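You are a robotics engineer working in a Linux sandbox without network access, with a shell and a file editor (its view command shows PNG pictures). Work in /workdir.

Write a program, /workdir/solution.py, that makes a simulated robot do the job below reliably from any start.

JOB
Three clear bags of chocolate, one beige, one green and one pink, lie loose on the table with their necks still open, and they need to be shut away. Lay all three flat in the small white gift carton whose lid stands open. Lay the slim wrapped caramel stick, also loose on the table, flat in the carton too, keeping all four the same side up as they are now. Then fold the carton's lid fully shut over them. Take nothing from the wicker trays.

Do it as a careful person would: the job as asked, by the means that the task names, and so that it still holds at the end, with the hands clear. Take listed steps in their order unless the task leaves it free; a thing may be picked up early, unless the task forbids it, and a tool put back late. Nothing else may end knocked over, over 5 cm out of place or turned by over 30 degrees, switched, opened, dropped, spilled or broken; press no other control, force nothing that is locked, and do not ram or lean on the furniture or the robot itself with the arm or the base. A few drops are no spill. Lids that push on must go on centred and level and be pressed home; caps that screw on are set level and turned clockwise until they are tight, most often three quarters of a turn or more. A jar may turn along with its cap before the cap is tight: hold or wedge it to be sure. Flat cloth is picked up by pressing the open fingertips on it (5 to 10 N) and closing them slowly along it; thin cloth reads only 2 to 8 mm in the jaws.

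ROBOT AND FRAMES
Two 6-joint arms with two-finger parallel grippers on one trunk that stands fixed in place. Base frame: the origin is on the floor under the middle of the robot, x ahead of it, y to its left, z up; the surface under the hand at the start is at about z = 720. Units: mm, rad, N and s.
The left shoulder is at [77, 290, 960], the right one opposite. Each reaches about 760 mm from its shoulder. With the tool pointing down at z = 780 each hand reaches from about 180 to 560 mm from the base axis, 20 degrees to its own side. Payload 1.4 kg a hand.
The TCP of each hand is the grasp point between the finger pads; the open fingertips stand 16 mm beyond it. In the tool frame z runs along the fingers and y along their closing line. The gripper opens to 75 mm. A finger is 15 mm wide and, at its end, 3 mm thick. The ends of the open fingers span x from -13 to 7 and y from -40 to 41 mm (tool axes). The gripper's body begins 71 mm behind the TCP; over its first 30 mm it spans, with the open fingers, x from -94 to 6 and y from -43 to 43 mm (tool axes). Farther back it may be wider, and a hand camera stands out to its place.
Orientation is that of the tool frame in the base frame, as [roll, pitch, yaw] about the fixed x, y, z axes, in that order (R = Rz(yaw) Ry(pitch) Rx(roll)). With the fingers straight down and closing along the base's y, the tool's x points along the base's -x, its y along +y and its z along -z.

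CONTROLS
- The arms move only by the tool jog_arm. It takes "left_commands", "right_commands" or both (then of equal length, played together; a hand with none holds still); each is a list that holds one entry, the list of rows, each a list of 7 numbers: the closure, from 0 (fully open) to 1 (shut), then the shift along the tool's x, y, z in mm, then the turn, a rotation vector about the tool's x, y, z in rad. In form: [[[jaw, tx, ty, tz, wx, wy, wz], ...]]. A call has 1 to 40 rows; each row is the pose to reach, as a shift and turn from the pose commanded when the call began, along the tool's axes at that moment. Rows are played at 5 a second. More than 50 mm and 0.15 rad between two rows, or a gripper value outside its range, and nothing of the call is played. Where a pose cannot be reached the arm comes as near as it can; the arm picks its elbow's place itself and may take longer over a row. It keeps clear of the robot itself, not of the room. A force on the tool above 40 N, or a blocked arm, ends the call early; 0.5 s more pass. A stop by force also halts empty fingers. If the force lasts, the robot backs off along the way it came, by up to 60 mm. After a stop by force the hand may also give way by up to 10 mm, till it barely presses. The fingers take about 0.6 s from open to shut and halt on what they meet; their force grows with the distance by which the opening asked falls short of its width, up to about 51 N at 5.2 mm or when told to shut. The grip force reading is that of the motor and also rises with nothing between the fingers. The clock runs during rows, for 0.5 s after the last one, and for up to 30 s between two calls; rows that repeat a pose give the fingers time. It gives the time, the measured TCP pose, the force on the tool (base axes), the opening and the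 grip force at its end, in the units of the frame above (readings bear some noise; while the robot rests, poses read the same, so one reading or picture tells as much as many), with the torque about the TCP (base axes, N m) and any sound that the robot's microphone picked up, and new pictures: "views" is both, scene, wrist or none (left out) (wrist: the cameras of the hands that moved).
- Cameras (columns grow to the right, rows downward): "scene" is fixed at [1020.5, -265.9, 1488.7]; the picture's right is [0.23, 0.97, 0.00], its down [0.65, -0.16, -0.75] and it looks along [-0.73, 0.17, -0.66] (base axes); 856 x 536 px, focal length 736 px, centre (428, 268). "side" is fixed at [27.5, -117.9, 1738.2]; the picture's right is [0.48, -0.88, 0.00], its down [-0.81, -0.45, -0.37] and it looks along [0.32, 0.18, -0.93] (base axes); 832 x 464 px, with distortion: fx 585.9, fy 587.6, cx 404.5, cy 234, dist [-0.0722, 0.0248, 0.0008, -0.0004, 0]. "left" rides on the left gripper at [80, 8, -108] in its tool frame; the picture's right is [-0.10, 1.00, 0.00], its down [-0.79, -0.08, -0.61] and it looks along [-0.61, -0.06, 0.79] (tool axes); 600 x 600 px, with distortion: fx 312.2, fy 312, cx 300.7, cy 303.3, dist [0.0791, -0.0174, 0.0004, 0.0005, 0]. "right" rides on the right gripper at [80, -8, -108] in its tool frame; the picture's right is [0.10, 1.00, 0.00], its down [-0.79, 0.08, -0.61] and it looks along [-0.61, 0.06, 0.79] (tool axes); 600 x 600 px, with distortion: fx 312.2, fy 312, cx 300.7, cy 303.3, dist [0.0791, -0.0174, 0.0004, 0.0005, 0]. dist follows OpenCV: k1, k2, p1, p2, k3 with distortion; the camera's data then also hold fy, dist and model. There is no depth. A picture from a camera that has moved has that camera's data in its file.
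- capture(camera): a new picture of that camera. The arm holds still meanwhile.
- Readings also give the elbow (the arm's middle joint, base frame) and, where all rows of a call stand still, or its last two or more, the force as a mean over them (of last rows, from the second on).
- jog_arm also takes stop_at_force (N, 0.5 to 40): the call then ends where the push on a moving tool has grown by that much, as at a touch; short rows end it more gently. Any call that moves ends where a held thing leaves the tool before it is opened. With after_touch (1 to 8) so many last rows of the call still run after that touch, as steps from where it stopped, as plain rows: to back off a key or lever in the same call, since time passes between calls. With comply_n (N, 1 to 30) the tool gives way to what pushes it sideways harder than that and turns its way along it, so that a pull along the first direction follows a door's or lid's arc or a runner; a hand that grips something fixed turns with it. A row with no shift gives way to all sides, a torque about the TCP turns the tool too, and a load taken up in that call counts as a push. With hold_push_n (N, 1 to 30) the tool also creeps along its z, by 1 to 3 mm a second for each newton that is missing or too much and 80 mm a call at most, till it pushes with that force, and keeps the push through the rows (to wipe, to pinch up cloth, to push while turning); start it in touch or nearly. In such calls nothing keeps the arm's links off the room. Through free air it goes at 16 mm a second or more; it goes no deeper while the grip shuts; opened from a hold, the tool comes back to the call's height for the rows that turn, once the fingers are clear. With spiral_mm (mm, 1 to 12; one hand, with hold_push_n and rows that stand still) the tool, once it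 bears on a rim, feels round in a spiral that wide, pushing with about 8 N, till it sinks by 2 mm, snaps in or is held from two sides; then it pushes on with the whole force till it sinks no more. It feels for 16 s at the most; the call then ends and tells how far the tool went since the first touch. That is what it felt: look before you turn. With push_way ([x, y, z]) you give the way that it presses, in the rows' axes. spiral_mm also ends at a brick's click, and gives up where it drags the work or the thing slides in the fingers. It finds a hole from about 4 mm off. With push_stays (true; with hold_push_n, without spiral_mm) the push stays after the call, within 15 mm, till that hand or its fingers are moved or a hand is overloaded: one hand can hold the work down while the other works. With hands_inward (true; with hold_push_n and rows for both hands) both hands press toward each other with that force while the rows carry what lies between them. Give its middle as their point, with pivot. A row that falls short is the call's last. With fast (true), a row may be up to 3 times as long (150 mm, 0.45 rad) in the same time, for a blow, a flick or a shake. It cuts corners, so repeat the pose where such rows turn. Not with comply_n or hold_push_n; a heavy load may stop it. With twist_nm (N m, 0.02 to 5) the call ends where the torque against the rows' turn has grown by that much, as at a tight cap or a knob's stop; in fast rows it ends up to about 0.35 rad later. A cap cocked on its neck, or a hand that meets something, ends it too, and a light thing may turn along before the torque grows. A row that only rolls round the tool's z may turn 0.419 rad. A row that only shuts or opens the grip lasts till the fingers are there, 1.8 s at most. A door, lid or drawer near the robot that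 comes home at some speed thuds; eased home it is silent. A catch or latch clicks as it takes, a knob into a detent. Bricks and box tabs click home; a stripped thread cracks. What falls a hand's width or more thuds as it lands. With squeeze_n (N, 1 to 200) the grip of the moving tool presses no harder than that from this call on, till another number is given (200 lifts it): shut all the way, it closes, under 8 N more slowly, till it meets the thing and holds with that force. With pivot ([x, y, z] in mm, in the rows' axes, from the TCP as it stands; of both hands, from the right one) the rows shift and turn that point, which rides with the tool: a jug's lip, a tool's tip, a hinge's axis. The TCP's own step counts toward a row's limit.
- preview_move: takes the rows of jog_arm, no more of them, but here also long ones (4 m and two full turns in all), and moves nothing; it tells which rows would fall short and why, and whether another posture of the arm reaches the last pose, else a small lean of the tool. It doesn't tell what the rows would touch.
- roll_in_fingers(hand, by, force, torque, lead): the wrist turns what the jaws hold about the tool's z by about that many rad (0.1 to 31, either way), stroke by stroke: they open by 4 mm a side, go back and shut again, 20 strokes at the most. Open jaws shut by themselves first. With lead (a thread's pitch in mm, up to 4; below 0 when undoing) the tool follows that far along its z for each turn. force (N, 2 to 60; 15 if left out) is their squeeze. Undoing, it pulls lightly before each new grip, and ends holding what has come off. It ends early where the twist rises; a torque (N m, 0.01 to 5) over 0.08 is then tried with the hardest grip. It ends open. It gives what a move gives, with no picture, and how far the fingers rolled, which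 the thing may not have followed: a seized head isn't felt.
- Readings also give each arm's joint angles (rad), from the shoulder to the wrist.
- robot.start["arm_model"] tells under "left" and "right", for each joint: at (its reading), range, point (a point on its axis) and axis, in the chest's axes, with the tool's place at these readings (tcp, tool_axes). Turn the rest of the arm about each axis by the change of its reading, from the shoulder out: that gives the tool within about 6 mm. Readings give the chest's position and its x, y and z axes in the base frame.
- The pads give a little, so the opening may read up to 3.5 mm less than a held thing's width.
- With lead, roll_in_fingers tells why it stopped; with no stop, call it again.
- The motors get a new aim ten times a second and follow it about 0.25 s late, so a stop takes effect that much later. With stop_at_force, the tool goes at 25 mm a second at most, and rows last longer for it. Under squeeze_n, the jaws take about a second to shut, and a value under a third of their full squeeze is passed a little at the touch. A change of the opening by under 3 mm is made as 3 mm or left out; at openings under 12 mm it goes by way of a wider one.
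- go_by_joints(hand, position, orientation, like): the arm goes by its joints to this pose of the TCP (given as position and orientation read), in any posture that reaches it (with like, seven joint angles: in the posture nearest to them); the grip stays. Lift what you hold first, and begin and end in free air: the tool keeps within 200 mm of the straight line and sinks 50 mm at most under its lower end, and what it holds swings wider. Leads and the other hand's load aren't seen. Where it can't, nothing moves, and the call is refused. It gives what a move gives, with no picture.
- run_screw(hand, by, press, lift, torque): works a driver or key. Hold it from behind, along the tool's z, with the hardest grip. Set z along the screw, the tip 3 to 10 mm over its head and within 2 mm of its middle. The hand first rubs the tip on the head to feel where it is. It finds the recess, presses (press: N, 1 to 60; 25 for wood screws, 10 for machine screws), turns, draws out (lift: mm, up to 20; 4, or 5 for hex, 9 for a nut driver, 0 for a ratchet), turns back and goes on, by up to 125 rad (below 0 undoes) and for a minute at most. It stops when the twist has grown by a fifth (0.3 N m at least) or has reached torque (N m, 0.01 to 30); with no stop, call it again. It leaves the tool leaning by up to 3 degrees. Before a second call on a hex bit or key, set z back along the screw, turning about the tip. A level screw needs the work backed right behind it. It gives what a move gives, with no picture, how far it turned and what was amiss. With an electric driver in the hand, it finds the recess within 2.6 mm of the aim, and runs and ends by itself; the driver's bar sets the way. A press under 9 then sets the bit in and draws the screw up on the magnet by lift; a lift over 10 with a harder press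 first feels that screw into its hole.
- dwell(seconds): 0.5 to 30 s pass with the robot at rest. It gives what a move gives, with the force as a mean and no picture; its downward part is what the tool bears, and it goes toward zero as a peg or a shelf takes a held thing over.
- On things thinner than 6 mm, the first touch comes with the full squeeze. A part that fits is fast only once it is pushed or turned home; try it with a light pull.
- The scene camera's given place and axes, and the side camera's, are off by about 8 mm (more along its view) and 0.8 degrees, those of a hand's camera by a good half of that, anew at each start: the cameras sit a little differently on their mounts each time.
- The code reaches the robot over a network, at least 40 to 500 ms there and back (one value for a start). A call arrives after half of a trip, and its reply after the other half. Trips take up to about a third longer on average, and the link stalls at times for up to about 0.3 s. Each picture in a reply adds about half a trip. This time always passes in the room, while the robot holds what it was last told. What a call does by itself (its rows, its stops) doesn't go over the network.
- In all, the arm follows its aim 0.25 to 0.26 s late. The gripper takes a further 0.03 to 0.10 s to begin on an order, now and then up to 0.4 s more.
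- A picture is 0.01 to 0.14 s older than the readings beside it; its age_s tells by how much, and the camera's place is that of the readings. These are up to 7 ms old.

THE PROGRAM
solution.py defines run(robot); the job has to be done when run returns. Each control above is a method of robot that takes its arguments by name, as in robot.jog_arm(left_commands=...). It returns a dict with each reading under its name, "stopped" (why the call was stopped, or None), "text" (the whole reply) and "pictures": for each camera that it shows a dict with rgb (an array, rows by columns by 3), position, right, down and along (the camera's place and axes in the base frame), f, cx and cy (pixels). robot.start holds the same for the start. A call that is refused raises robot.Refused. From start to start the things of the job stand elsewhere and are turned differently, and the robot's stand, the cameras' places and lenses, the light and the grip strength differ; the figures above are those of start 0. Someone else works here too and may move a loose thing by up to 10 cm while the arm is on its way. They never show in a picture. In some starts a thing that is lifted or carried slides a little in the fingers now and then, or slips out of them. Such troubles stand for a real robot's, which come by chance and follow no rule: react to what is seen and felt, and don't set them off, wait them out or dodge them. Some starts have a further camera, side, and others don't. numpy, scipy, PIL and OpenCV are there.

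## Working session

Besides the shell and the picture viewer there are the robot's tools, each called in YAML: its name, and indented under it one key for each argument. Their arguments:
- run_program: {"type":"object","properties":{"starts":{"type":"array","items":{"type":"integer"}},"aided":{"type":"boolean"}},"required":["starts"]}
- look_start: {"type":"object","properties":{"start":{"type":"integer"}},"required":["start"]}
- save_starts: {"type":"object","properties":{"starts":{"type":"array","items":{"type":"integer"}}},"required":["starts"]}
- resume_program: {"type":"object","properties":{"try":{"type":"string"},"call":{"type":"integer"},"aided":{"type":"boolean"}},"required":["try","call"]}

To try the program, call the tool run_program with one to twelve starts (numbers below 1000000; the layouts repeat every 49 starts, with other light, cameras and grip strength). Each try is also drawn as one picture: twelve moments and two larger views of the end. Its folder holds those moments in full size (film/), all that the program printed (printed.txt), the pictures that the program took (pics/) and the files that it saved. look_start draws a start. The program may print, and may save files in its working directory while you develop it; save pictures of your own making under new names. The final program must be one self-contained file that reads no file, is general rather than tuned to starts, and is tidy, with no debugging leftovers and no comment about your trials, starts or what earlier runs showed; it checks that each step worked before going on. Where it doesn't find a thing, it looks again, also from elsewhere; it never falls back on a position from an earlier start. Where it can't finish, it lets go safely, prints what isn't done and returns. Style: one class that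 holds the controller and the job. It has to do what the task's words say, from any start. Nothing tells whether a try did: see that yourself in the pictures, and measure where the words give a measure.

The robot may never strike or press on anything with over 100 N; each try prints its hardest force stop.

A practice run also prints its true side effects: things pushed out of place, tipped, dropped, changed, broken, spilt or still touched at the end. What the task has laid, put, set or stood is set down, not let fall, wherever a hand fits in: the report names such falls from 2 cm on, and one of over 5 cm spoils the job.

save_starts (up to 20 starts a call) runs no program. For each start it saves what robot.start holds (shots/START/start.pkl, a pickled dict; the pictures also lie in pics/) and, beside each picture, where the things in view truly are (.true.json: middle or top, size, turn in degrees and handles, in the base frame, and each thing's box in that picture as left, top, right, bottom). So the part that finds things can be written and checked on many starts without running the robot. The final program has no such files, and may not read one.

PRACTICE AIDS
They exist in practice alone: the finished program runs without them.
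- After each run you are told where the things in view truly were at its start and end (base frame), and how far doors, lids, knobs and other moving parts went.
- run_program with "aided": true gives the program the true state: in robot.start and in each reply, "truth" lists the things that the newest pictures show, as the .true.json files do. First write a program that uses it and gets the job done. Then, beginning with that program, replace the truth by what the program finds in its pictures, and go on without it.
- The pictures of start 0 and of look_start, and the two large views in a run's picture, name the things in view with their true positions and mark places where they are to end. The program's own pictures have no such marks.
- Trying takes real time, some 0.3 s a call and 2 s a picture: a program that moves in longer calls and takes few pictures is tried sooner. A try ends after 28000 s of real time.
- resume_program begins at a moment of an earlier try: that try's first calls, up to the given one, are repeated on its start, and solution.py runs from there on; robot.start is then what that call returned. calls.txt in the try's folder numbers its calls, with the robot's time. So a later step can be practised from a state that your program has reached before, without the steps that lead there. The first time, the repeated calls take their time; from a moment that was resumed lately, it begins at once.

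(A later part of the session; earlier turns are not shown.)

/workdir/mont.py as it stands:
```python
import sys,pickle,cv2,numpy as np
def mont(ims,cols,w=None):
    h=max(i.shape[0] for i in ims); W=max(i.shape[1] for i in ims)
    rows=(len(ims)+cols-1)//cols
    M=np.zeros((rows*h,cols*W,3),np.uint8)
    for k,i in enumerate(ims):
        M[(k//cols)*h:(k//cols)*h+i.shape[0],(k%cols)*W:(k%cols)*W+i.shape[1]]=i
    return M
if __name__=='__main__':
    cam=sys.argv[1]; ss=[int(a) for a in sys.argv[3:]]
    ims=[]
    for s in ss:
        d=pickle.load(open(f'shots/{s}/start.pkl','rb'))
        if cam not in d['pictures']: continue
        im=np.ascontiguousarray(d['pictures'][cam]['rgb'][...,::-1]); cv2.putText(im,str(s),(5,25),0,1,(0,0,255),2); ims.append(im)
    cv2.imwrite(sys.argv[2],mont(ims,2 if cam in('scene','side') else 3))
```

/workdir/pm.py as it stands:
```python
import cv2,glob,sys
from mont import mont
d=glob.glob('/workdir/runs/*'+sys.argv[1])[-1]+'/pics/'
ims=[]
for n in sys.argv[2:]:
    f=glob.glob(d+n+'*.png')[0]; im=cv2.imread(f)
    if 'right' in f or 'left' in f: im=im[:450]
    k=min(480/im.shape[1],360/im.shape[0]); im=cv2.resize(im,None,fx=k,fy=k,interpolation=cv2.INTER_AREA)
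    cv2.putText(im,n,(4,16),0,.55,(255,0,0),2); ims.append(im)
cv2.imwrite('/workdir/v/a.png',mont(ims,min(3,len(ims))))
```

View /workdir/v/f1.png

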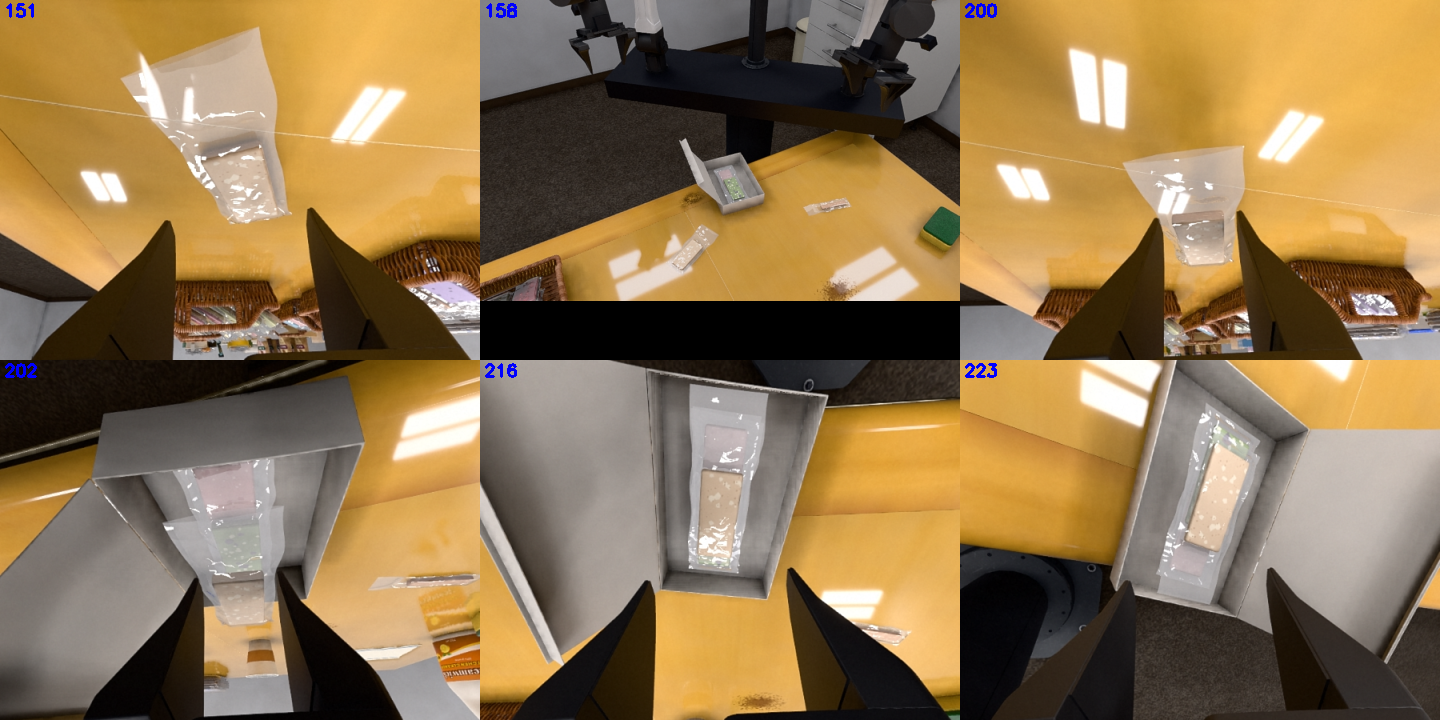

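View /workdir/v/f2.png

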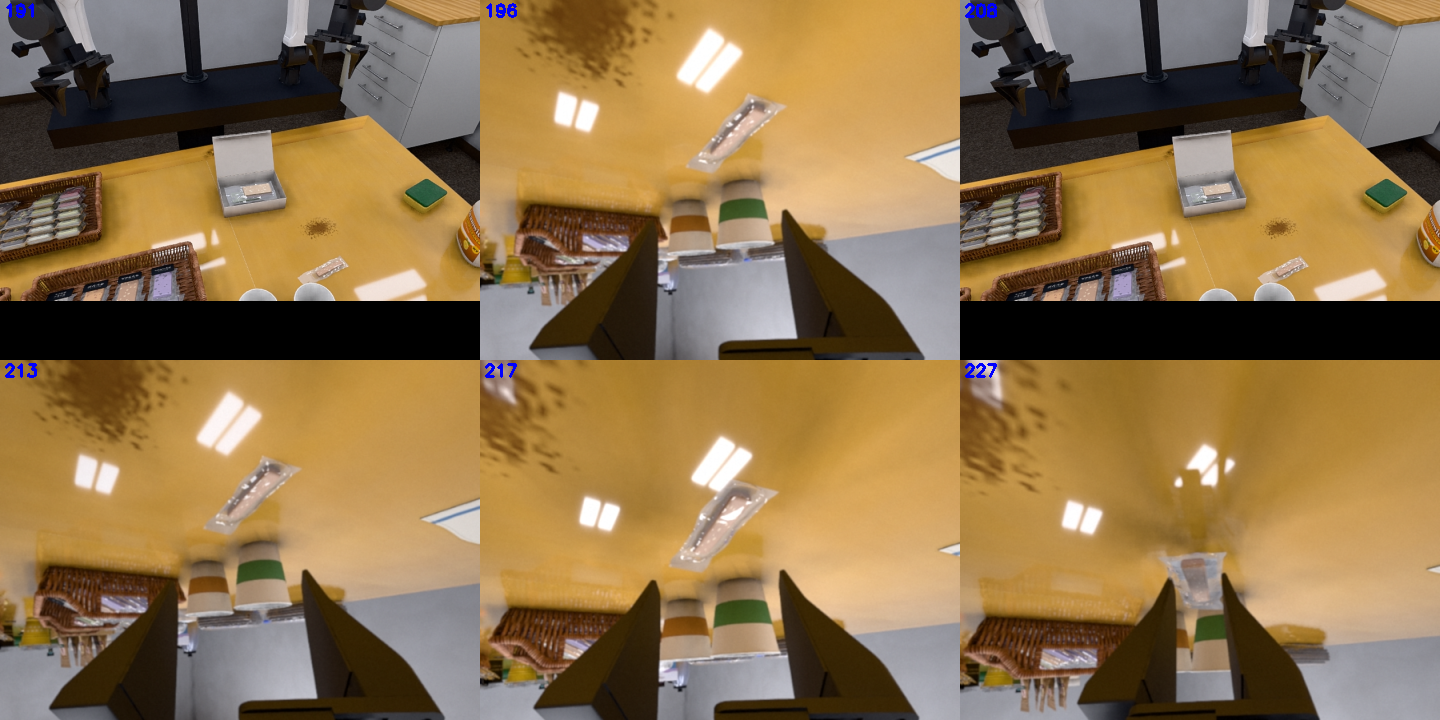

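run_program:
  starts: [3068,3069,3070,3071,3072,3074]
  aided: false

```text
start 3068: the program ran to its end; ended at 514 s after 218 calls; force stops 0; side effects: none; picture: runs/047_start3068/film.png
truly, at the start (base frame, mm): filled almond bag middle [524.0, -11.0, 724.0], turned 104.0 degrees; gift carton top [299.0, 80.0, 722.0], turned -166.0 degrees; filled matcha bag middle [283.0, -97.0, 724.0], turned 110.0 degrees; filled strawberry bag middle [282.0, 283.0, 724.0], turned -55.0 degrees; spare caramel slim stick middle [422.0, 303.0, 723.0], turned -103.0 degrees; gift carton lid middle [217.0, 60.0, 810.0], turned to 120.1 degrees (shut 0.0, open 150.0); berry cake middle [396.0, -425.0, 760.0], turned -85.0 degrees; cake menu card middle [366.0, -472.0, 757.0], turned -85.0 degrees; berry cake middle [425.0, -422.0, 759.0], turned -85.0 degrees; pistachio cake middle [408.0, -480.0, 761.0], turned -85.0 degrees; pistachio cake middle [437.0, -477.0, 761.0], turned -86.0 degrees; lemon cake middle [461.0, -415.0, 762.0], turned -85.0 degrees; white cake middle [468.0, -469.0, 762.0], turned -85.0 degrees; lemon cake middle [490.0, -411.0, 762.0], turned -85.0 degrees; tart menu card middle [375.0, -571.0, 749.0], turned -86.0 degrees; dark cake middle [451.0, -529.0, 757.0], turned -84.0 degrees
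truly, at the end (base frame, mm): filled almond bag middle [334.0, 80.0, 737.0], turned -163.0 degrees; gift carton top [333.0, 85.0, 722.0], turned -163.0 degrees; filled matcha bag middle [333.0, 87.0, 728.0], turned -162.0 degrees; filled strawberry bag middle [329.0, 84.0, 745.0], turned -163.0 degrees; spare caramel slim stick middle [331.0, 81.0, 753.0], turned -163.0 degrees; gift carton lid middle [336.0, 86.0, 759.0], turned to -0.0 degrees (shut 0.0, open 150.0); berry cake middle [396.0, -425.0, 760.0], turned -85.0 degrees; berry cake middle [425.0, -422.0, 759.0], turned -85.0 degrees; lemon cake middle [461.0, -415.0, 762.0], turned -85.0 degrees; cake menu card middle [366.0, -472.0, 757.0], turned -85.0 degrees; lemon cake middle [490.0, -411.0, 762.0], turned -85.0 degrees; pistachio cake middle [408.0, -480.0, 761.0], turned -85.0 degrees; pistachio cake middle [437.0, -477.0, 761.0], turned -86.0 degrees; lemon cake middle [520.0, -408.0, 764.0], turned -85.0 degrees; white cake middle [468.0, -469.0, 762.0], turned -85.0 degrees; white cake middle [500.0, -464.0, 764.0], turned -85.0 degrees
truly, parts that move: gift carton lid turns from 0 (shut) to 150 (open) degrees: 120.1 at the start, -0 to 120.8 on the way, -0 at the end; spray bottle trigger turns from 0 (shut) to 20 (open) degrees: -0 at the start, -0 to -0 on the way, -0 at the end
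The job is done.

start 3069: the program ran to its end; ended at 780 s after 246 calls; force stops 0; side effects: open bag was dropped, not set down; picture: runs/047_start3069/film.png
truly, at the start (base frame, mm): filled almond bag middle [377.0, -137.0, 724.0], turned -121.0 degrees; gift carton top [349.0, 23.0, 722.0], turned 164.0 degrees; filled matcha bag middle [233.0, -237.0, 724.0], turned 25.0 degrees; filled strawberry bag middle [290.0, 274.0, 724.0], turned -154.0 degrees; spare caramel slim stick middle [574.0, 149.0, 723.0], turned 155.0 degrees; gift carton lid middle [268.0, 45.0, 810.0], turned to 120.1 degrees (shut 0.0, open 150.0); gift carton middle [349.0, 23.0, 739.0], turned 164.0 degrees; berry cake middle [274.0, -444.0, 760.0], turned -95.0 degrees; berry cake middle [304.0, -446.0, 759.0], turned -95.0 degrees; lemon cake middle [340.0, -446.0, 762.0], turned -95.0 degrees; blueberry name card middle [558.0, -281.0, 734.0], turned -97.0 degrees; lemon cake middle [369.0, -447.0, 762.0], turned -95.0 degrees
truly, at the end (base frame, mm): filled almond bag middle [345.0, 20.0, 728.0], turned -15.0 degrees; gift carton top [346.0, 23.0, 722.0], turned 164.0 degrees; filled matcha bag middle [233.0, -237.0, 724.0], turned 25.0 degrees; filled strawberry bag middle [493.0, 166.0, 724.0], turned -7.0 degrees; spare caramel slim stick middle [574.0, 149.0, 723.0], turned 155.0 degrees; gift carton lid middle [265.0, 46.0, 810.0], turned to 120.3 degrees (shut 0.0, open 150.0); lemon cake middle [340.0, -446.0, 762.0], turned -95.0 degrees; lemon cake middle [369.0, -447.0, 762.0], turned -95.0 degrees; berry cake middle [304.0, -446.0, 759.0], turned -95.0 degrees; berry cake middle [274.0, -444.0, 760.0], turned -95.0 degrees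; lemon cake middle [399.0, -449.0, 764.0], turned -95.0 degrees; white cake middle [337.0, -500.0, 762.0], turned -95.0 degrees; white cake middle [369.0, -501.0, 764.0], turned -95.0 degrees; pistachio cake middle [305.0, -503.0, 761.0], turned -96.0 degrees; white cake middle [400.0, -503.0, 768.0], turned -95.0 degrees; pistachio cake middle [276.0, -500.0, 761.0], turned -95.0 degrees
truly, parts that move: gift carton lid turns from 0 (shut) to 150 (open) degrees: 120.1 at the start, 120.1 to 120.3 on the way, 120.3 at the end; spray bottle trigger turns from 0 (shut) to 20 (open) degrees: -0 at the start, -0 to -0 on the way, -0 at the end
Setback: the left arm was stopped: stopped in row 15 (left hand): the held thing left the tool; the commanded pose is now the measured one.
Setback: the bag lies askew in the left hand.
Setback: the left arm was stopped: stopped in row 29 (left hand): the held thing left the tool; the commanded pose is now the measured one.
Setback: the left hand has missed the bag.
Setback: the left hand has missed the bag.
Setback: the left hand has missed the bag.
Setback: the left hand has missed the bag.
Not done: laying the second bag in, laying the third bag in, laying the caramel stick in, shutting the lid.

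start 3070: the program ran to its end; ended at 804 s after 312 calls; force stops 0; side effects: none; picture: runs/047_start3070/film.png
truly, at the start (base frame, mm): filled almond bag middle [319.0, -89.0, 724.0], turned 95.0 degrees; gift carton top [304.0, 22.0, 722.0], turned 88.0 degrees; filled matcha bag middle [353.0, -238.0, 724.0], turned 76.0 degrees; filled strawberry bag middle [362.0, 173.0, 724.0], turned -171.0 degrees; spare caramel slim stick middle [504.0, 282.0, 723.0], turned 168.0 degrees; gift carton lid middle [307.0, 106.0, 810.0], turned to 120.1 degrees (shut 0.0, open 150.0); gift carton middle [304.0, 22.0, 739.0], turned 88.0 degrees; blueberry name card middle [623.0, -251.0, 734.0], turned -88.0 degrees; paper cup middle [663.0, 11.0, 759.0], turned -85.0 degrees; berry cake middle [371.0, -459.0, 760.0], turned -85.0 degrees; berry cake middle [401.0, -457.0, 759.0], turned -86.0 degrees; lemon cake middle [437.0, -450.0, 762.0], turned -85.0 degrees; lemon cake middle [465.0, -446.0, 762.0], turned -86.0 degrees; lemon cake middle [495.0, -444.0, 764.0], turned -86.0 degrees; blueberry chocolate bar middle [674.0, -251.0, 755.0], turned -92.0 degrees; caramel name card middle [627.0, -319.0, 734.0], turned -88.0 degrees
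truly, at the end (base frame, mm): filled almond bag middle [302.0, 17.0, 737.0], turned 86.0 degrees; gift carton top [304.0, 22.0, 722.0], turned 88.0 degrees; filled matcha bag middle [302.0, 19.0, 728.0], turned 91.0 degrees; filled strawberry bag middle [299.0, 20.0, 745.0], turned 87.0 degrees; spare caramel slim stick middle [305.0, 19.0, 753.0], turned -93.0 degrees; gift carton lid middle [303.0, 18.0, 759.0], turned to -0.0 degrees (shut 0.0, open 150.0); berry cake middle [371.0, -459.0, 760.0], turned -85.0 degrees; berry cake middle [401.0, -457.0, 759.0], turned -86.0 degrees; lemon cake middle [437.0, -450.0, 762.0], turned -85.0 degrees; lemon cake middle [465.0, -446.0, 762.0], turned -86.0 degrees; cake menu card middle [341.0, -507.0, 757.0], turned -86.0 degrees; lemon cake middle [495.0, -444.0, 764.0], turned -86.0 degrees; pistachio cake middle [382.0, -515.0, 761.0], turned -86.0 degrees; pistachio cake middle [412.0, -512.0, 761.0], turned -86.0 degrees; white cake middle [443.0, -504.0, 762.0], turned -86.0 degrees; white cake middle [474.0, -500.0, 764.0], turned -86.0 degrees
truly, parts that move: gift carton lid turns from 0 (shut) to 150 (open) degrees: 120.1 at the start, -0 to 120.6 on the way, -0 at the end; spray bottle trigger turns from 0 (shut) to 20 (open) degrees: -0 at the start, -0 to -0 on the way, -0 at the end
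Setback: the right arm was stopped: stopped in row 13 (right hand): the held thing left the tool; the commanded pose is now the measured one.
Setback: the left arm was stopped: stopped in row 5 (left hand): the held thing left the tool; the commanded pose is now the measured one.
Setback: the bag is not where it was left.
Setback: the left arm was stopped: stopped in row 7 (left hand): the held thing left the tool; the commanded pose is now the measured one.
The job is done.

start 3071: the program ran to its end; ended at 505 s after 216 calls; force stops 0; side effects: none; picture: runs/047_start3071/film.png
truly, at the start (base frame, mm): filled almond bag middle [294.0, -125.0, 724.0], turned -141.0 degrees; gift carton top [449.0, -34.0, 722.0], turned -87.0 degrees; filled matcha bag middle [285.0, -268.0, 724.0], turned 77.0 degrees; filled strawberry bag middle [448.0, 215.0, 724.0], turned -77.0 degrees; spare caramel slim stick middle [438.0, 119.0, 723.0], turned -72.0 degrees; gift carton lid middle [453.0, -118.0, 810.0], turned to 120.1 degrees (shut 0.0, open 150.0); gift carton middle [449.0, -34.0, 739.0], turned -87.0 degrees; berry cake middle [363.0, -433.0, 760.0], turned -85.0 degrees; berry cake middle [392.0, -431.0, 759.0], turned -86.0 degrees; lemon cake middle [428.0, -425.0, 762.0], turned -86.0 degrees; lemon cake middle [457.0, -421.0, 762.0], turned -86.0 degrees; lemon cake middle [487.0, -418.0, 764.0], turned -86.0 degrees; cake menu card middle [332.0, -481.0, 757.0], turned -86.0 degrees; pistachio cake middle [374.0, -489.0, 761.0], turned -86.0 degrees; white cake middle [434.0, -479.0, 762.0], turned -86.0 degrees; pistachio cake middle [404.0, -487.0, 761.0], turned -86.0 degrees
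truly, at the end (base frame, mm): gift carton top [449.0, -38.0, 722.0], turned -86.0 degrees; gift carton lid middle [449.0, -35.0, 759.0], turned to -0.0 degrees (shut 0.0, open 150.0); berry cake middle [363.0, -433.0, 760.0], turned -85.0 degrees; berry cake middle [392.0, -431.0, 759.0], turned -86.0 degrees; lemon cake middle [428.0, -425.0, 762.0], turned -86.0 degrees; lemon cake middle [457.0, -421.0, 762.0], turned -86.0 degrees; cake menu card middle [332.0, -481.0, 757.0], turned -86.0 degrees; lemon cake middle [487.0, -418.0, 764.0], turned -86.0 degrees; pistachio cake middle [374.0, -489.0, 761.0], turned -86.0 degrees; pistachio cake middle [404.0, -487.0, 761.0], turned -86.0 degrees; white cake middle [434.0, -479.0, 762.0], turned -86.0 degrees; white cake middle [466.0, -474.0, 764.0], turned -86.0 degrees; white cake middle [497.0, -472.0, 768.0], turned -86.0 degrees; dark cake middle [417.0, -539.0, 757.0], turned -85.0 degrees; dark cake middle [458.0, -533.0, 760.0], turned -85.0 degrees; dark cake middle [497.0, -522.0, 766.0], turned -86.0 degrees
truly, parts that move: gift carton lid turns from 0 (shut) to 150 (open) degrees: 120.1 at the start, -0 to 120.6 on the way, -0 at the end; spray bottle trigger turns from 0 (shut) to 20 (open) degrees: -0 at the start, -0 to -0 on the way, -0 at the end
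Setback: the lid stands 4 degrees open.
The job is done.

start 3072: the program ran to its end; ended at 470 s after 210 calls; force stops 0; side effects: none; picture: runs/047_start3072/film.png
truly, at the start (base frame, mm): filled almond bag middle [377.0, -131.0, 724.0], turned 98.0 degrees; gift carton top [343.0, 3.0, 722.0], turned 169.0 degrees; filled matcha bag middle [444.0, -295.0, 724.0], turned 121.0 degrees; filled strawberry bag middle [255.0, 307.0, 724.0], turned -84.0 degrees; spare caramel slim stick middle [607.0, 281.0, 723.0], turned 116.0 degrees; gift carton lid middle [261.0, 20.0, 810.0], turned to 120.1 degrees (shut 0.0, open 150.0); gift carton middle [343.0, 3.0, 739.0], turned 169.0 degrees
truly, at the end (base frame, mm): filled almond bag middle [342.0, 7.0, 737.0], turned 169.0 degrees; gift carton top [339.0, 4.0, 722.0], turned 169.0 degrees; filled matcha bag middle [342.0, 4.0, 728.0], turned 170.0 degrees; filled strawberry bag middle [340.0, 3.0, 745.0], turned 170.0 degrees; spare caramel slim stick middle [341.0, 4.0, 753.0], turned -12.0 degrees; gift carton lid middle [342.0, 3.0, 759.0], turned to -0.0 degrees (shut 0.0, open 150.0); berry cake middle [398.0, -449.0, 760.0], turned -83.0 degrees; berry cake middle [428.0, -446.0, 759.0], turned -84.0 degrees; lemon cake middle [463.0, -438.0, 762.0], turned -83.0 degrees; cake menu card middle [370.0, -498.0, 757.0], turned -84.0 degrees; lemon cake middle [492.0, -433.0, 762.0], turned -84.0 degrees; pistachio cake middle [411.0, -504.0, 761.0], turned -84.0 degrees; lemon cake middle [522.0, -429.0, 764.0], turned -84.0 degrees; pistachio cake middle [441.0, -501.0, 761.0], turned -84.0 degrees; white cake middle [471.0, -492.0, 762.0], turned -84.0 degrees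; white cake middle [503.0, -486.0, 764.0], turned -84.0 degrees
truly, parts that move: gift carton lid turns from 0 (shut) to 150 (open) degrees: 120.1 at the start, -0 to 120.6 on the way, -0 at the end; spray bottle trigger turns from 0 (shut) to 20 (open) degrees: -0 at the start, -0 to -0 on the way, -0 at the end
Setback: the bag is not where it was seen.
The job is done.

start 3074: the program ran to its end; ended at 769 s after 342 calls; force stops 0; side effects: none; picture: runs/047_start3074/film.png
truly, at the start (base frame, mm): filled almond bag middle [262.0, 50.0, 724.0], turned 178.0 degrees; gift carton top [434.0, 142.0, 722.0], turned 143.0 degrees; filled matcha bag middle [259.0, -136.0, 724.0], turned 112.0 degrees; filled strawberry bag middle [399.0, 424.0, 724.0], turned -25.0 degrees; spare caramel slim stick middle [616.0, 270.0, 723.0], turned -91.0 degrees; gift carton lid middle [367.0, 193.0, 810.0], turned to 120.1 degrees (shut 0.0, open 150.0); gift carton middle [434.0, 142.0, 739.0], turned 143.0 degrees; sponge middle [536.0, 506.0, 736.0]; spray bottle trigger middle [664.0, 531.0, 945.0], turned to -0.0 degrees (shut 0.0, open 20.0); berry cake middle [322.0, -381.0, 760.0], turned -87.0 degrees; blueberry name card middle [580.0, -180.0, 734.0], turned -89.0 degrees; berry cake middle [352.0, -379.0, 759.0], turned -87.0 degrees; lemon cake middle [388.0, -374.0, 762.0], turned -87.0 degrees; lemon cake middle [417.0, -371.0, 762.0], turned -87.0 degrees; lemon cake middle [446.0, -369.0, 764.0], turned -87.0 degrees; spray bottle middle [696.0, 515.0, 855.0], turned -27.0 degrees
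truly, at the end (base frame, mm): filled almond bag middle [436.0, 155.0, 737.0], turned 143.0 degrees; gift carton top [429.0, 147.0, 722.0], turned 143.0 degrees; filled matcha bag middle [432.0, 148.0, 728.0], turned 143.0 degrees; filled strawberry bag middle [431.0, 152.0, 745.0], turned 142.0 degrees; spare caramel slim stick middle [433.0, 149.0, 753.0], turned -37.0 degrees; gift carton lid middle [432.0, 145.0, 759.0], turned to -0.0 degrees (shut 0.0, open 150.0); berry cake middle [322.0, -381.0, 760.0], turned -87.0 degrees; berry cake middle [352.0, -379.0, 759.0], turned -87.0 degrees; lemon cake middle [388.0, -374.0, 762.0], turned -87.0 degrees; lemon cake middle [417.0, -371.0, 762.0], turned -87.0 degrees; lemon cake middle [446.0, -369.0, 764.0], turned -87.0 degrees; pistachio cake middle [332.0, -437.0, 761.0], turned -87.0 degrees; pistachio cake middle [361.0, -435.0, 761.0], turned -88.0 degrees; cake menu card middle [290.0, -428.0, 757.0], turned -87.0 degrees; white cake middle [392.0, -428.0, 762.0], turned -87.0 degrees; white cake middle [424.0, -424.0, 764.0], turned -87.0 degrees
truly, parts that move: gift carton lid turns from 0 (shut) to 150 (open) degrees: 120.1 at the start, -0 to 120.9 on the way, -0 at the end; spray bottle trigger turns from 0 (shut) to 20 (open) degrees: -0 at the start, -0 to -0 on the way, -0 at the end
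Setback: the left arm was stopped: stopped in row 3 (left hand): the held thing left the tool; the commanded pose is now the measured one.
Setback: the left arm was stopped: stopped in row 23 (left hand): the held thing left the tool; the commanded pose is now the measured one.
Setback: the bag is not where it was seen.
The job is done.
```

View /workdir/runs/047_start3069/film.png

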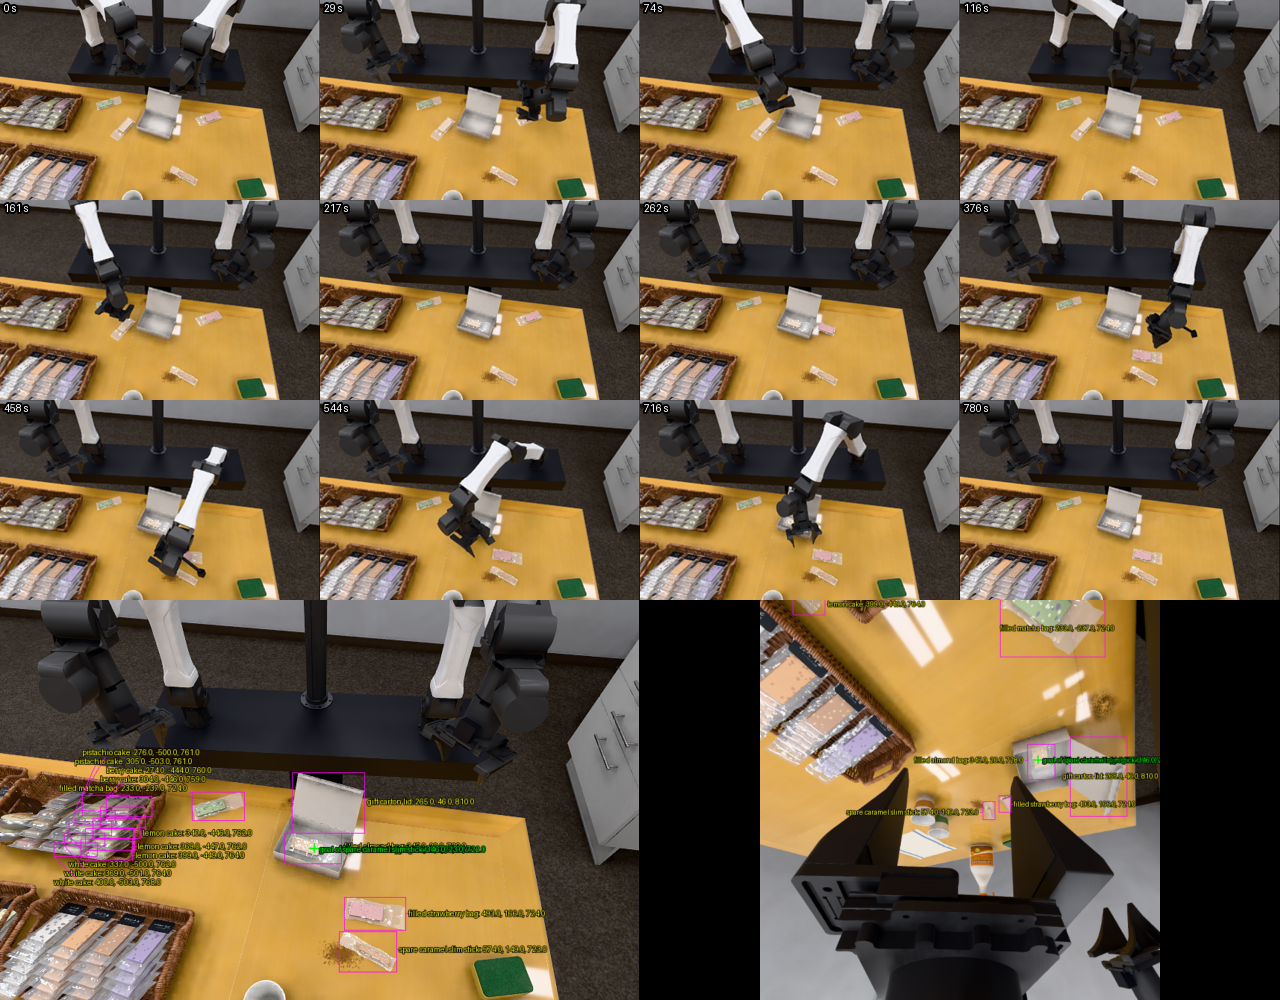

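```bash
cd /workdir; ls runs/047_start3069/pics | grep png | sed 's/.png//' | tr '\n' ' '; echo; awk '{printf "%s:%d:%s ", $1,$2,substr($4,1,1)}' runs/047_start3069/calls.txt | tr ' ' '\n' | sed -n 75,250p | tr '\n' ' '; echo; ls runs/047_start3071/pics | grep png | sed 's/.png//' | tail -22 | tr '\n' ' '; cat resume.sh; cat src/dev.py
```

```text
000_left 000_right 000_scene 000_side 004_scene 005_side 008_left 012_left 015_left 018_left 021_left 024_left 029_right 033_right 036_right 039_right 042_right 045_right 047_scene 048_side 049_scene 050_side 051_left 052_right 055_right 058_right 070_right 073_right 088_right 091_scene 092_side 093_left 094_right 097_left 100_left 110_left 115_scene 116_side 117_left 118_right 120_left 125_left 127_left 130_left 134_left 145_left 150_left 155_scene 156_side 157_left 158_right 160_left 164_left 166_left 169_left 171_left 174_left 191_scene 192_side 193_left 194_right 196_left 200_left 202_left 206_left 209_left 223_scene 224_side 225_left 226_right 228_left 231_left 234_left 237_left 240_left 255_scene 256_side 257_left 258_right 260_left 263_left 266_left 269_left 272_left 
75:230:j 76:230:c 77:233:j 78:235:j 79:236:c 80:237:j 81:239:j 82:240:j 83:241:j 84:242:j 85:243:j 86:248:j 87:249:j 88:250:c 89:255:j 90:259:j 91:261:j 92:262:c 93:262:c 94:262:c 95:263:c 96:275:j 97:275:c 98:289:j 99:292:j 100:292:c 101:303:j 102:303:c 103:316:j 104:316:c 105:321:j 106:329:j 107:330:j 108:331:c 109:333:j 110:334:j 111:336:j 112:337:j 113:338:j 114:339:j 115:340:j 116:344:j 117:346:j 118:346:c 119:356:j 120:365:j 121:368:j 122:368:c 123:376:j 124:380:j 125:382:j 126:382:c 127:383:c 128:383:c 129:383:c 130:394:j 131:395:c 132:409:j 133:410:j 134:410:c 135:420:j 136:421:c 137:434:j 138:434:c 139:449:j 140:449:c 141:452:j 142:456:j 143:456:c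 144:458:j 145:459:j 146:460:j 147:462:j 148:463:j 149:464:j 150:465:j 151:467:j 152:468:j 153:474:j 154:476:j 155:478:j 156:483:j 157:485:j 158:486:c 159:486:c 160:486:c 161:487:c 162:497:j 163:497:c 164:511:j 165:515:j 166:516:c 167:527:j 168:527:c 169:543:j 170:544:j 171:545:c 172:548:j 173:551:j 174:551:c 175:553:j 176:555:j 177:556:j 178:557:j 179:558:j 180:560:j 181:561:j 182:567:j 183:569:j 184:571:j 185:576:j 186:578:j 187:578:c 188:578:c 189:579:c 190:579:c 191:590:j 192:590:c 193:603:j 194:608:j 195:608:c 196:619:j 197:620:c 198:635:j 199:637:j 200:637:c 201:640:j 202:644:j 203:645:c 204:647:j 205:648:j 206:650:j 207:651:j 208:652:j 209:653:j 210:655:j 211:656:j 212:662:j 213:665:j 214:667:j 215:672:j 216:674:j 217:674:c 218:675:c 219:675:c 220:675:c 221:686:j 222:686:c 223:699:j 224:704:j 225:704:c 226:715:j 227:716:c 228:732:j 229:733:j 230:733:c 231:743:j 232:748:j 233:749:c 234:750:j 235:751:j 236:752:j 237:754:j 238:755:j 239:756:j 240:757:j 241:758:j 242:765:j 243:767:j 244:769:j 245:777:j 246:779:j 
150_right 153_right 168_right 170_scene 171_side 172_left 173_right 175_left 179_left 189_left 191_left 207_left 210_scene 211_side 212_left 213_right 229_right 232_scene 233_side 234_left 235_right 249_left #!/bin/bash
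# resume.sh run pic nsteps
cd /workdir; ./build.sh >/dev/null
python3 - "$@" <<'P'
import sys,pickle,glob,base64,zlib
L=pickle.load(open(glob.glob('/workdir/runs/*'+sys.argv[1])[-1]+'/log.pkl','rb')); e=L['pics'][int(sys.argv[2])]
blob=base64.b64encode(zlib.compress(pickle.dumps((e['state'],L['clutter'].astype('float16')))))
open('/workdir/solution.py','a').write(f'''
import base64, zlib
def _resume(s):
    st, cl = pickle.loads(zlib.decompress(base64.b64decode({blob!r})))
    vars(s).update(pickle.loads(st)); s.clutter = cl.astype(float); [vars(p).update(rosy=r, doubtful=False, arm=s.stray.arm) for p, r in zip(s.packed, {sys.argv[4:]!r} and [float(x) for x in {sys.argv[4:]!r}])]
    for p in [s.stray, *s.loose, *s.packed]:
        if p and p.shape.sweet != LABEL: p.shape = BAG if p.shape.name == 'bag' else STICK
    if s.stray: vars(s.stray).setdefault('doubtful', True)
    for k in range(len(s.packed), 5)[:{sys.argv[3]}]:
        if not (s.attempt(s.pack, k + 1) if k < 4 else s.attempt(s.shut_lid)): break
CartonPacker.run = _resume
CartonPacker.__init__ = lambda s, r: setattr(s, 'robot', r)
''')
print('call',e['call'],e['why'],len(blob))
P


# ---------------------------------------------------------------- DEV ONLY
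import builtins, pickle, time, traceback, os
np.set_printoptions(precision=1, suppress=True, linewidth=200)
cv2.setNumThreads(1)
_f = open('out.txt', 'a'); _S = Record(truth={}, n=0, pics=[], job=None, clock=0, t0=time.time())
def log(*a): builtins.print(f'[{_S.n}]', *a, file=_f, flush=True)
def print(*a): builtins.print(*a); log('PRINT', *a)
_N = ['filled almond bag', 'filled matcha bag', 'filled strawberry bag', 'spare caramel slim stick']
def _upd(r):
    t = r.get('truth')
    for a in (t['things'] if isinstance(t, dict) else t) if t else (): _S.truth[a['name']] = a
def _fr(f): return f'{f[:3, 3]}/{yaw_of(f) / DEG:.1f}'
def _perr(f):
    c = [(norm(f[:2, 3] - _S.truth[n]['centre'][:2]), n) for n in _N if n in _S.truth]
    if not c: return ''
    t = _S.truth[min(c)[1]]; e = inv(shift(*t['centre']) @ shift(z=-4) @ spin('z', (t['yaw'] + 90) * DEG)) @ f
    return f"ERR {t['name'].split()[1]} {_fr(e)} sz{t['size'][2]:.0f}" + (f" tilt{t['tilt']}" if 'tilt' in t else '')
def _cerr(f):
    t = _S.truth.get('gift carton')
    return 'ERR ' + _fr(inv(on_table(*t.get('top', t.get('centre'))[:2], t['yaw'] * DEG)) @ f) if t else ''
class _R:
    def __init__(s, r): s.r = r; s.start = r.start; s.Refused = r.Refused; _upd(r.start)
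    def __getattr__(s, n):
        def f(**k):
            t = time.time(); r = getattr(s.r, n)(**k); _S.times[n] = round(_S.times.get(n, 0) + time.time() - t, 1); _S.n += 1; _upd(r); _S.clock = r.get('clock', _S.clock)
            x = [l for l in r['text'].split('\n') if l and not l.startswith(('left_', 'right_', 'clock', 'chest', 'left joints', 'right joints', 'stops so far'))]
            if n == 'jog_arm' and (x or r['stopped']): log('  TEXT', r['stopped'], x)
            for c, p in (r.get('pictures') or {}).items():
                j = _S.job
                _S.pics.append(dict(name=c, call=_S.n, pic={**p, 'rgb': cv2.imencode('.jpg', p['rgb'][..., ::-1], [1, 94, cv2.IMWRITE_JPEG_SAMPLING_FACTOR, cv2.IMWRITE_JPEG_SAMPLING_FACTOR_444])[1]},
                                    truth={k: v for k, v in _S.truth.items() if k in _N or 'carton' in k}, why=[f.name for f in traceback.extract_stack() if f.name not in ('g', 'f', 'look', 'tour', '<listcomp>')][-1],
                                    state=pickle.dumps({k: v for k, v in vars(j).items() if k not in ('robot', 'clutter', 'readings')} | {'readings': {k: v for k, v in j.readings.items() if k not in ('pictures', 'truth')}})))
            return r
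        return f
def _wrap(name, fmt):
    if not hasattr(CartonPacker, name): return
    o = getattr(CartonPacker, name)
    def g(s, *a, **k):
        r = o(s, *a, **k)
        try:
            t = fmt(s, r, *a, **k)
            if t is not None: log(name, t)
        except Exception as e: log(name, 'LOGFAIL', repr(e))
        return r
    setattr(CartonPacker, name, g)
def _in(n): return any(f.name == n for f in traceback.extract_stack())
_wrap('calibrate', lambda s, r, a, V: f"n{len(V)} miss{np.array([v.miss for v in V])} {_cerr(s.carton.frame)}" + ''.join(f"\n    off{a.offset / DEG} sag{a.sag[1:5] * 1e3} m{(inv(a.given_mount) @ a.mount)[:3, 3]}" for a in s.arms.values()) if a.hand == 'right' else None)
_fo = CartonPacker.follow; _S.moves = []; _S.times = {}
def _follow(s, a, W, *x, **k):
    e = dict(n=_S.n, hand=a.hand, here=s.joints(a), lead=a.lead.copy(), W=np.array(W), why=traceback.extract_stack()[-2].name, held=bool(a.held)); _S.moves.append(e)
    r = _fo(s, a, W, *x, **k); e.update(got=s.joints(a), lead2=a.lead.copy()); return r
CartonPacker.follow = _follow
_wrap('fit_carton', lambda s, r, v, *a, **k: None if _in('search_carton') or _in('calibrate') or (r.share > .8 and (_in('survey') or _in('register'))) else f"p{len(_S.pics) - 1} {v.name} met{r.met} share{r.share:.2f} lid{r.lid / DEG:.1f} {_cerr(r.frame)}")
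_wrap('sight_carton', lambda s, r, v, t: f"p{len(_S.pics) - 1} NONE" if not r else None if r.share > .88 else f"p{len(_S.pics) - 1} met{r.met} share{r.share:.2f} {_cerr(r.frame)}")
_wrap('search_carton', lambda s, r, *a: f"{_fr(r.frame)} met{r.met} share{r.share:.2f} {_cerr(r.frame)}" if r else 'NONE')
_wrap('track_carton', lambda s, r, *a: f"{_fr(s.carton.frame)} lid{s.carton.lid / DEG:.1f} {_cerr(s.carton.frame)}" if _in('survey') else None)
_wrap('note_packets', lambda s, r, V: f"p{len(_S.pics) - 1} " + ' | '.join(f"{p.shape.name[:3]} {p.score:.2f} {p.frame[:2, 3].round()}" for p in s.loose))
_wrap('fit_packet', lambda s, r, v, sh, f, *a, **k: None if _in('spot_packets') or _in('find_stray') or _in('refind') else f"p{len(_S.pics) - 1} {_S.pics[-1]['why']} o{r.outline:.2f} s{r.sweet:.2f} r{r.rosy:.2f} c{r.colour:.2f} t{r.total:.2f} moved{_fr(inv(f) @ r.frame)} {_perr(r.frame)}")
_wrap('best_packet', lambda s, r, v, sh, F, *a: f"p{len(_S.pics) - 1} refind o{r.outline:.2f} s{r.sweet:.2f} r{r.rosy:.2f} t{r.total:.2f} {_perr(r.frame)}" if _in('refind') else None)
_wrap('find_stray', lambda s, r: f"p{len(_S.pics) - 1} s{r.sweet:.2f} c{r.colour:.2f} {_fr(inv(s.carton.frame) @ r.frame)} nod{np.arcsin(-r.frame[2, 0]) / DEG:.0f} {_perr(r.frame)}")
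_wrap('count_in', lambda s, r, p, *a: f"{r} {_fr(inv(s.carton.frame) @ p.frame)} carton {_cerr(s.carton.frame)}")
_wrap('plan_nudge', lambda s, r, p, l: f"{r.cost:.1f} {r.arm.hand} from{place_of(inv(p.frame) @ r.tools[0], TIP)[:2]} {(r.tools[-1] - r.tools[0])[:2, 3]} x{r.tools[0][:3, 0]} z{r.tools[0][:3, 2]}" if r else 'none')
_wrap('plan_grip', lambda s, b, p, *a: None if _in('find') or a else f"{b.cost:.1f} {b.arm.hand} p{np.arcsin(-b.hold[2, 0]) / DEG:.0f} s{wrap(np.arctan2(b.grip[1, 1], b.grip[0, 1]) - np.pi / 2, np.pi) / DEG:.0f} l{np.arcsin(b.grip[2, 1]) / DEG:.0f} a{place_of(b.grip, TIP)[0]:.0f} w{b.opening:.0f} {'' if b.spot is None else 'RELAY ' + _fr(b.spot)}")
_wrap('slide', lambda s, r, a, t, *x, **k: f"miss{s.tool_at(a)[:3, 3] - t[:3, 3]}" if norm(s.tool_at(a)[:3, 3] - t[:3, 3]) > 2 else None)
_wrap('lower', lambda s, r, a, t, *x, **k: f"h{r:.1f} d{s.tool_at(a)[:2, 3] - t[:2, 3]} rot{turn_of(inv(t) @ s.tool_at(a)) / DEG} F{s.readings[a.hand + '_force']}")
_wrap('set_jaw', lambda s, r, a, w: f"w{s.opening(a)}" if w == 0 else None)
_wrap('plan_fold', lambda s, r: f"{r.cost:.1f} {r.arm.hand} x{(inv(s.carton.frame) @ r.tools[0])[:3, 0]} z{(inv(s.carton.frame) @ r.tools[0])[:3, 2]}")
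_wrap('plan_shove', lambda s, r, a: f"{r.cost:.1f} {r.arm.hand}")
_wrap('attempt', lambda s, r, st, *a: f"{st.__name__} {r} clock{_S.clock} real{time.time() - _S.t0:.0f} cpu{time.process_time():.0f} rss{__import__('resource').getrusage(0).ru_maxrss >> 10}" if st.__name__ != 'park' else None)
def run(robot):
    _S.job = CartonPacker(_R(robot))
    try: _S.job.run()
    except Exception: log(traceback.format_exc()); raise
    finally: log(_S.times, len(_S.pics)); pickle.dump(dict(pics=_S.pics, moves=_S.moves, clutter=_S.job.clutter), open('log.pkl', 'wb'))

_DROP = []
if _DROP:
    _tr = CartonPacker.travel; _dropped = []
    def _travel(s, a, goal):
        k = len(s.packed)
        if a.held and _in('lay') and not _in('set_down') and k not in _dropped and _DROP[k] is not None:
            _dropped.append(k); W = np.vstack([s.joints(a), s.route(a, goal)])
            Q = np.concatenate([np.linspace(p, q, 20) for p, q in zip(W, W[1:])])
            d = apart(s.tool_at(a, Q) @ a.held.frame, s.carton.frame); i = np.argmax(d <= max(_DROP[k], d[-1]))
            s.follow(a, list(W[1:i // 20 + 1]) + [Q[i]], 28); log('FORCED DROP', _fr(inv(s.carton.frame) @ s.tool_at(a) @ a.held.frame))
            s.set_jaw(a, s.opening(a) + 14); s.set_jaw(a, 0); raise RuntimeError('forced drop')
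        return _tr(s, a, goal)
    CartonPacker.travel = _travel
_wrap('plan_drag', lambda s, r, p: f"{r.cost:.1f}" if np.isfinite(r.cost) and not _in('leave_stray') else None)
def _tc():
    c = _S.truth.get('gift carton')
    if not c: return None
    C = inv(on_table(*c.get('top', c.get('centre'))[:2], c['yaw'] * DEG)); T = _S.truth
    return f"TRUE {c['centre'][:2]} " + ' | '.join(f"{n.split()[1][:4]} {place_of(C, T[n]['centre']).round()} y{wrap((T[n]['yaw'] - c['yaw']) * DEG, np.pi) / DEG:.0f} t{T[n].get('tilt')}" for n in _N if n in T and norm(place_of(C, T[n]['centre'])) < 125)
_wrap('leave_stray', lambda s, r, p: f"{r} whole{p.whole} {_tc()}")
_wrap('lay', lambda s, r, a: _tc())
```

```bash
cd /workdir && python3 pm.py 047_start3069 160 164 166 169 171 174 206 209 240 && cp v/a.png v/f1.png && python3 pm.py 047_start3069 110 120 125 127 130 134 145 150 155 && cp v/a.png v/f2.png; cat runs/047_start3069/pics/174_left.json
```

```text
{"position": [583.8, 172.7, 841.9], "right": [0.9058, -0.4134, 0.0922], "down": [-0.2922, -0.4524, 0.8425], "along": [-0.3066, -0.7901, -0.5306], "f": 312.2, "cx": 300.7, "cy": 303.3, "fy": 312.0, "dist": [0.0791, -0.0174, 0.0004, 0.0005, 0], "model": "radial", "age_s": 0.121}
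```

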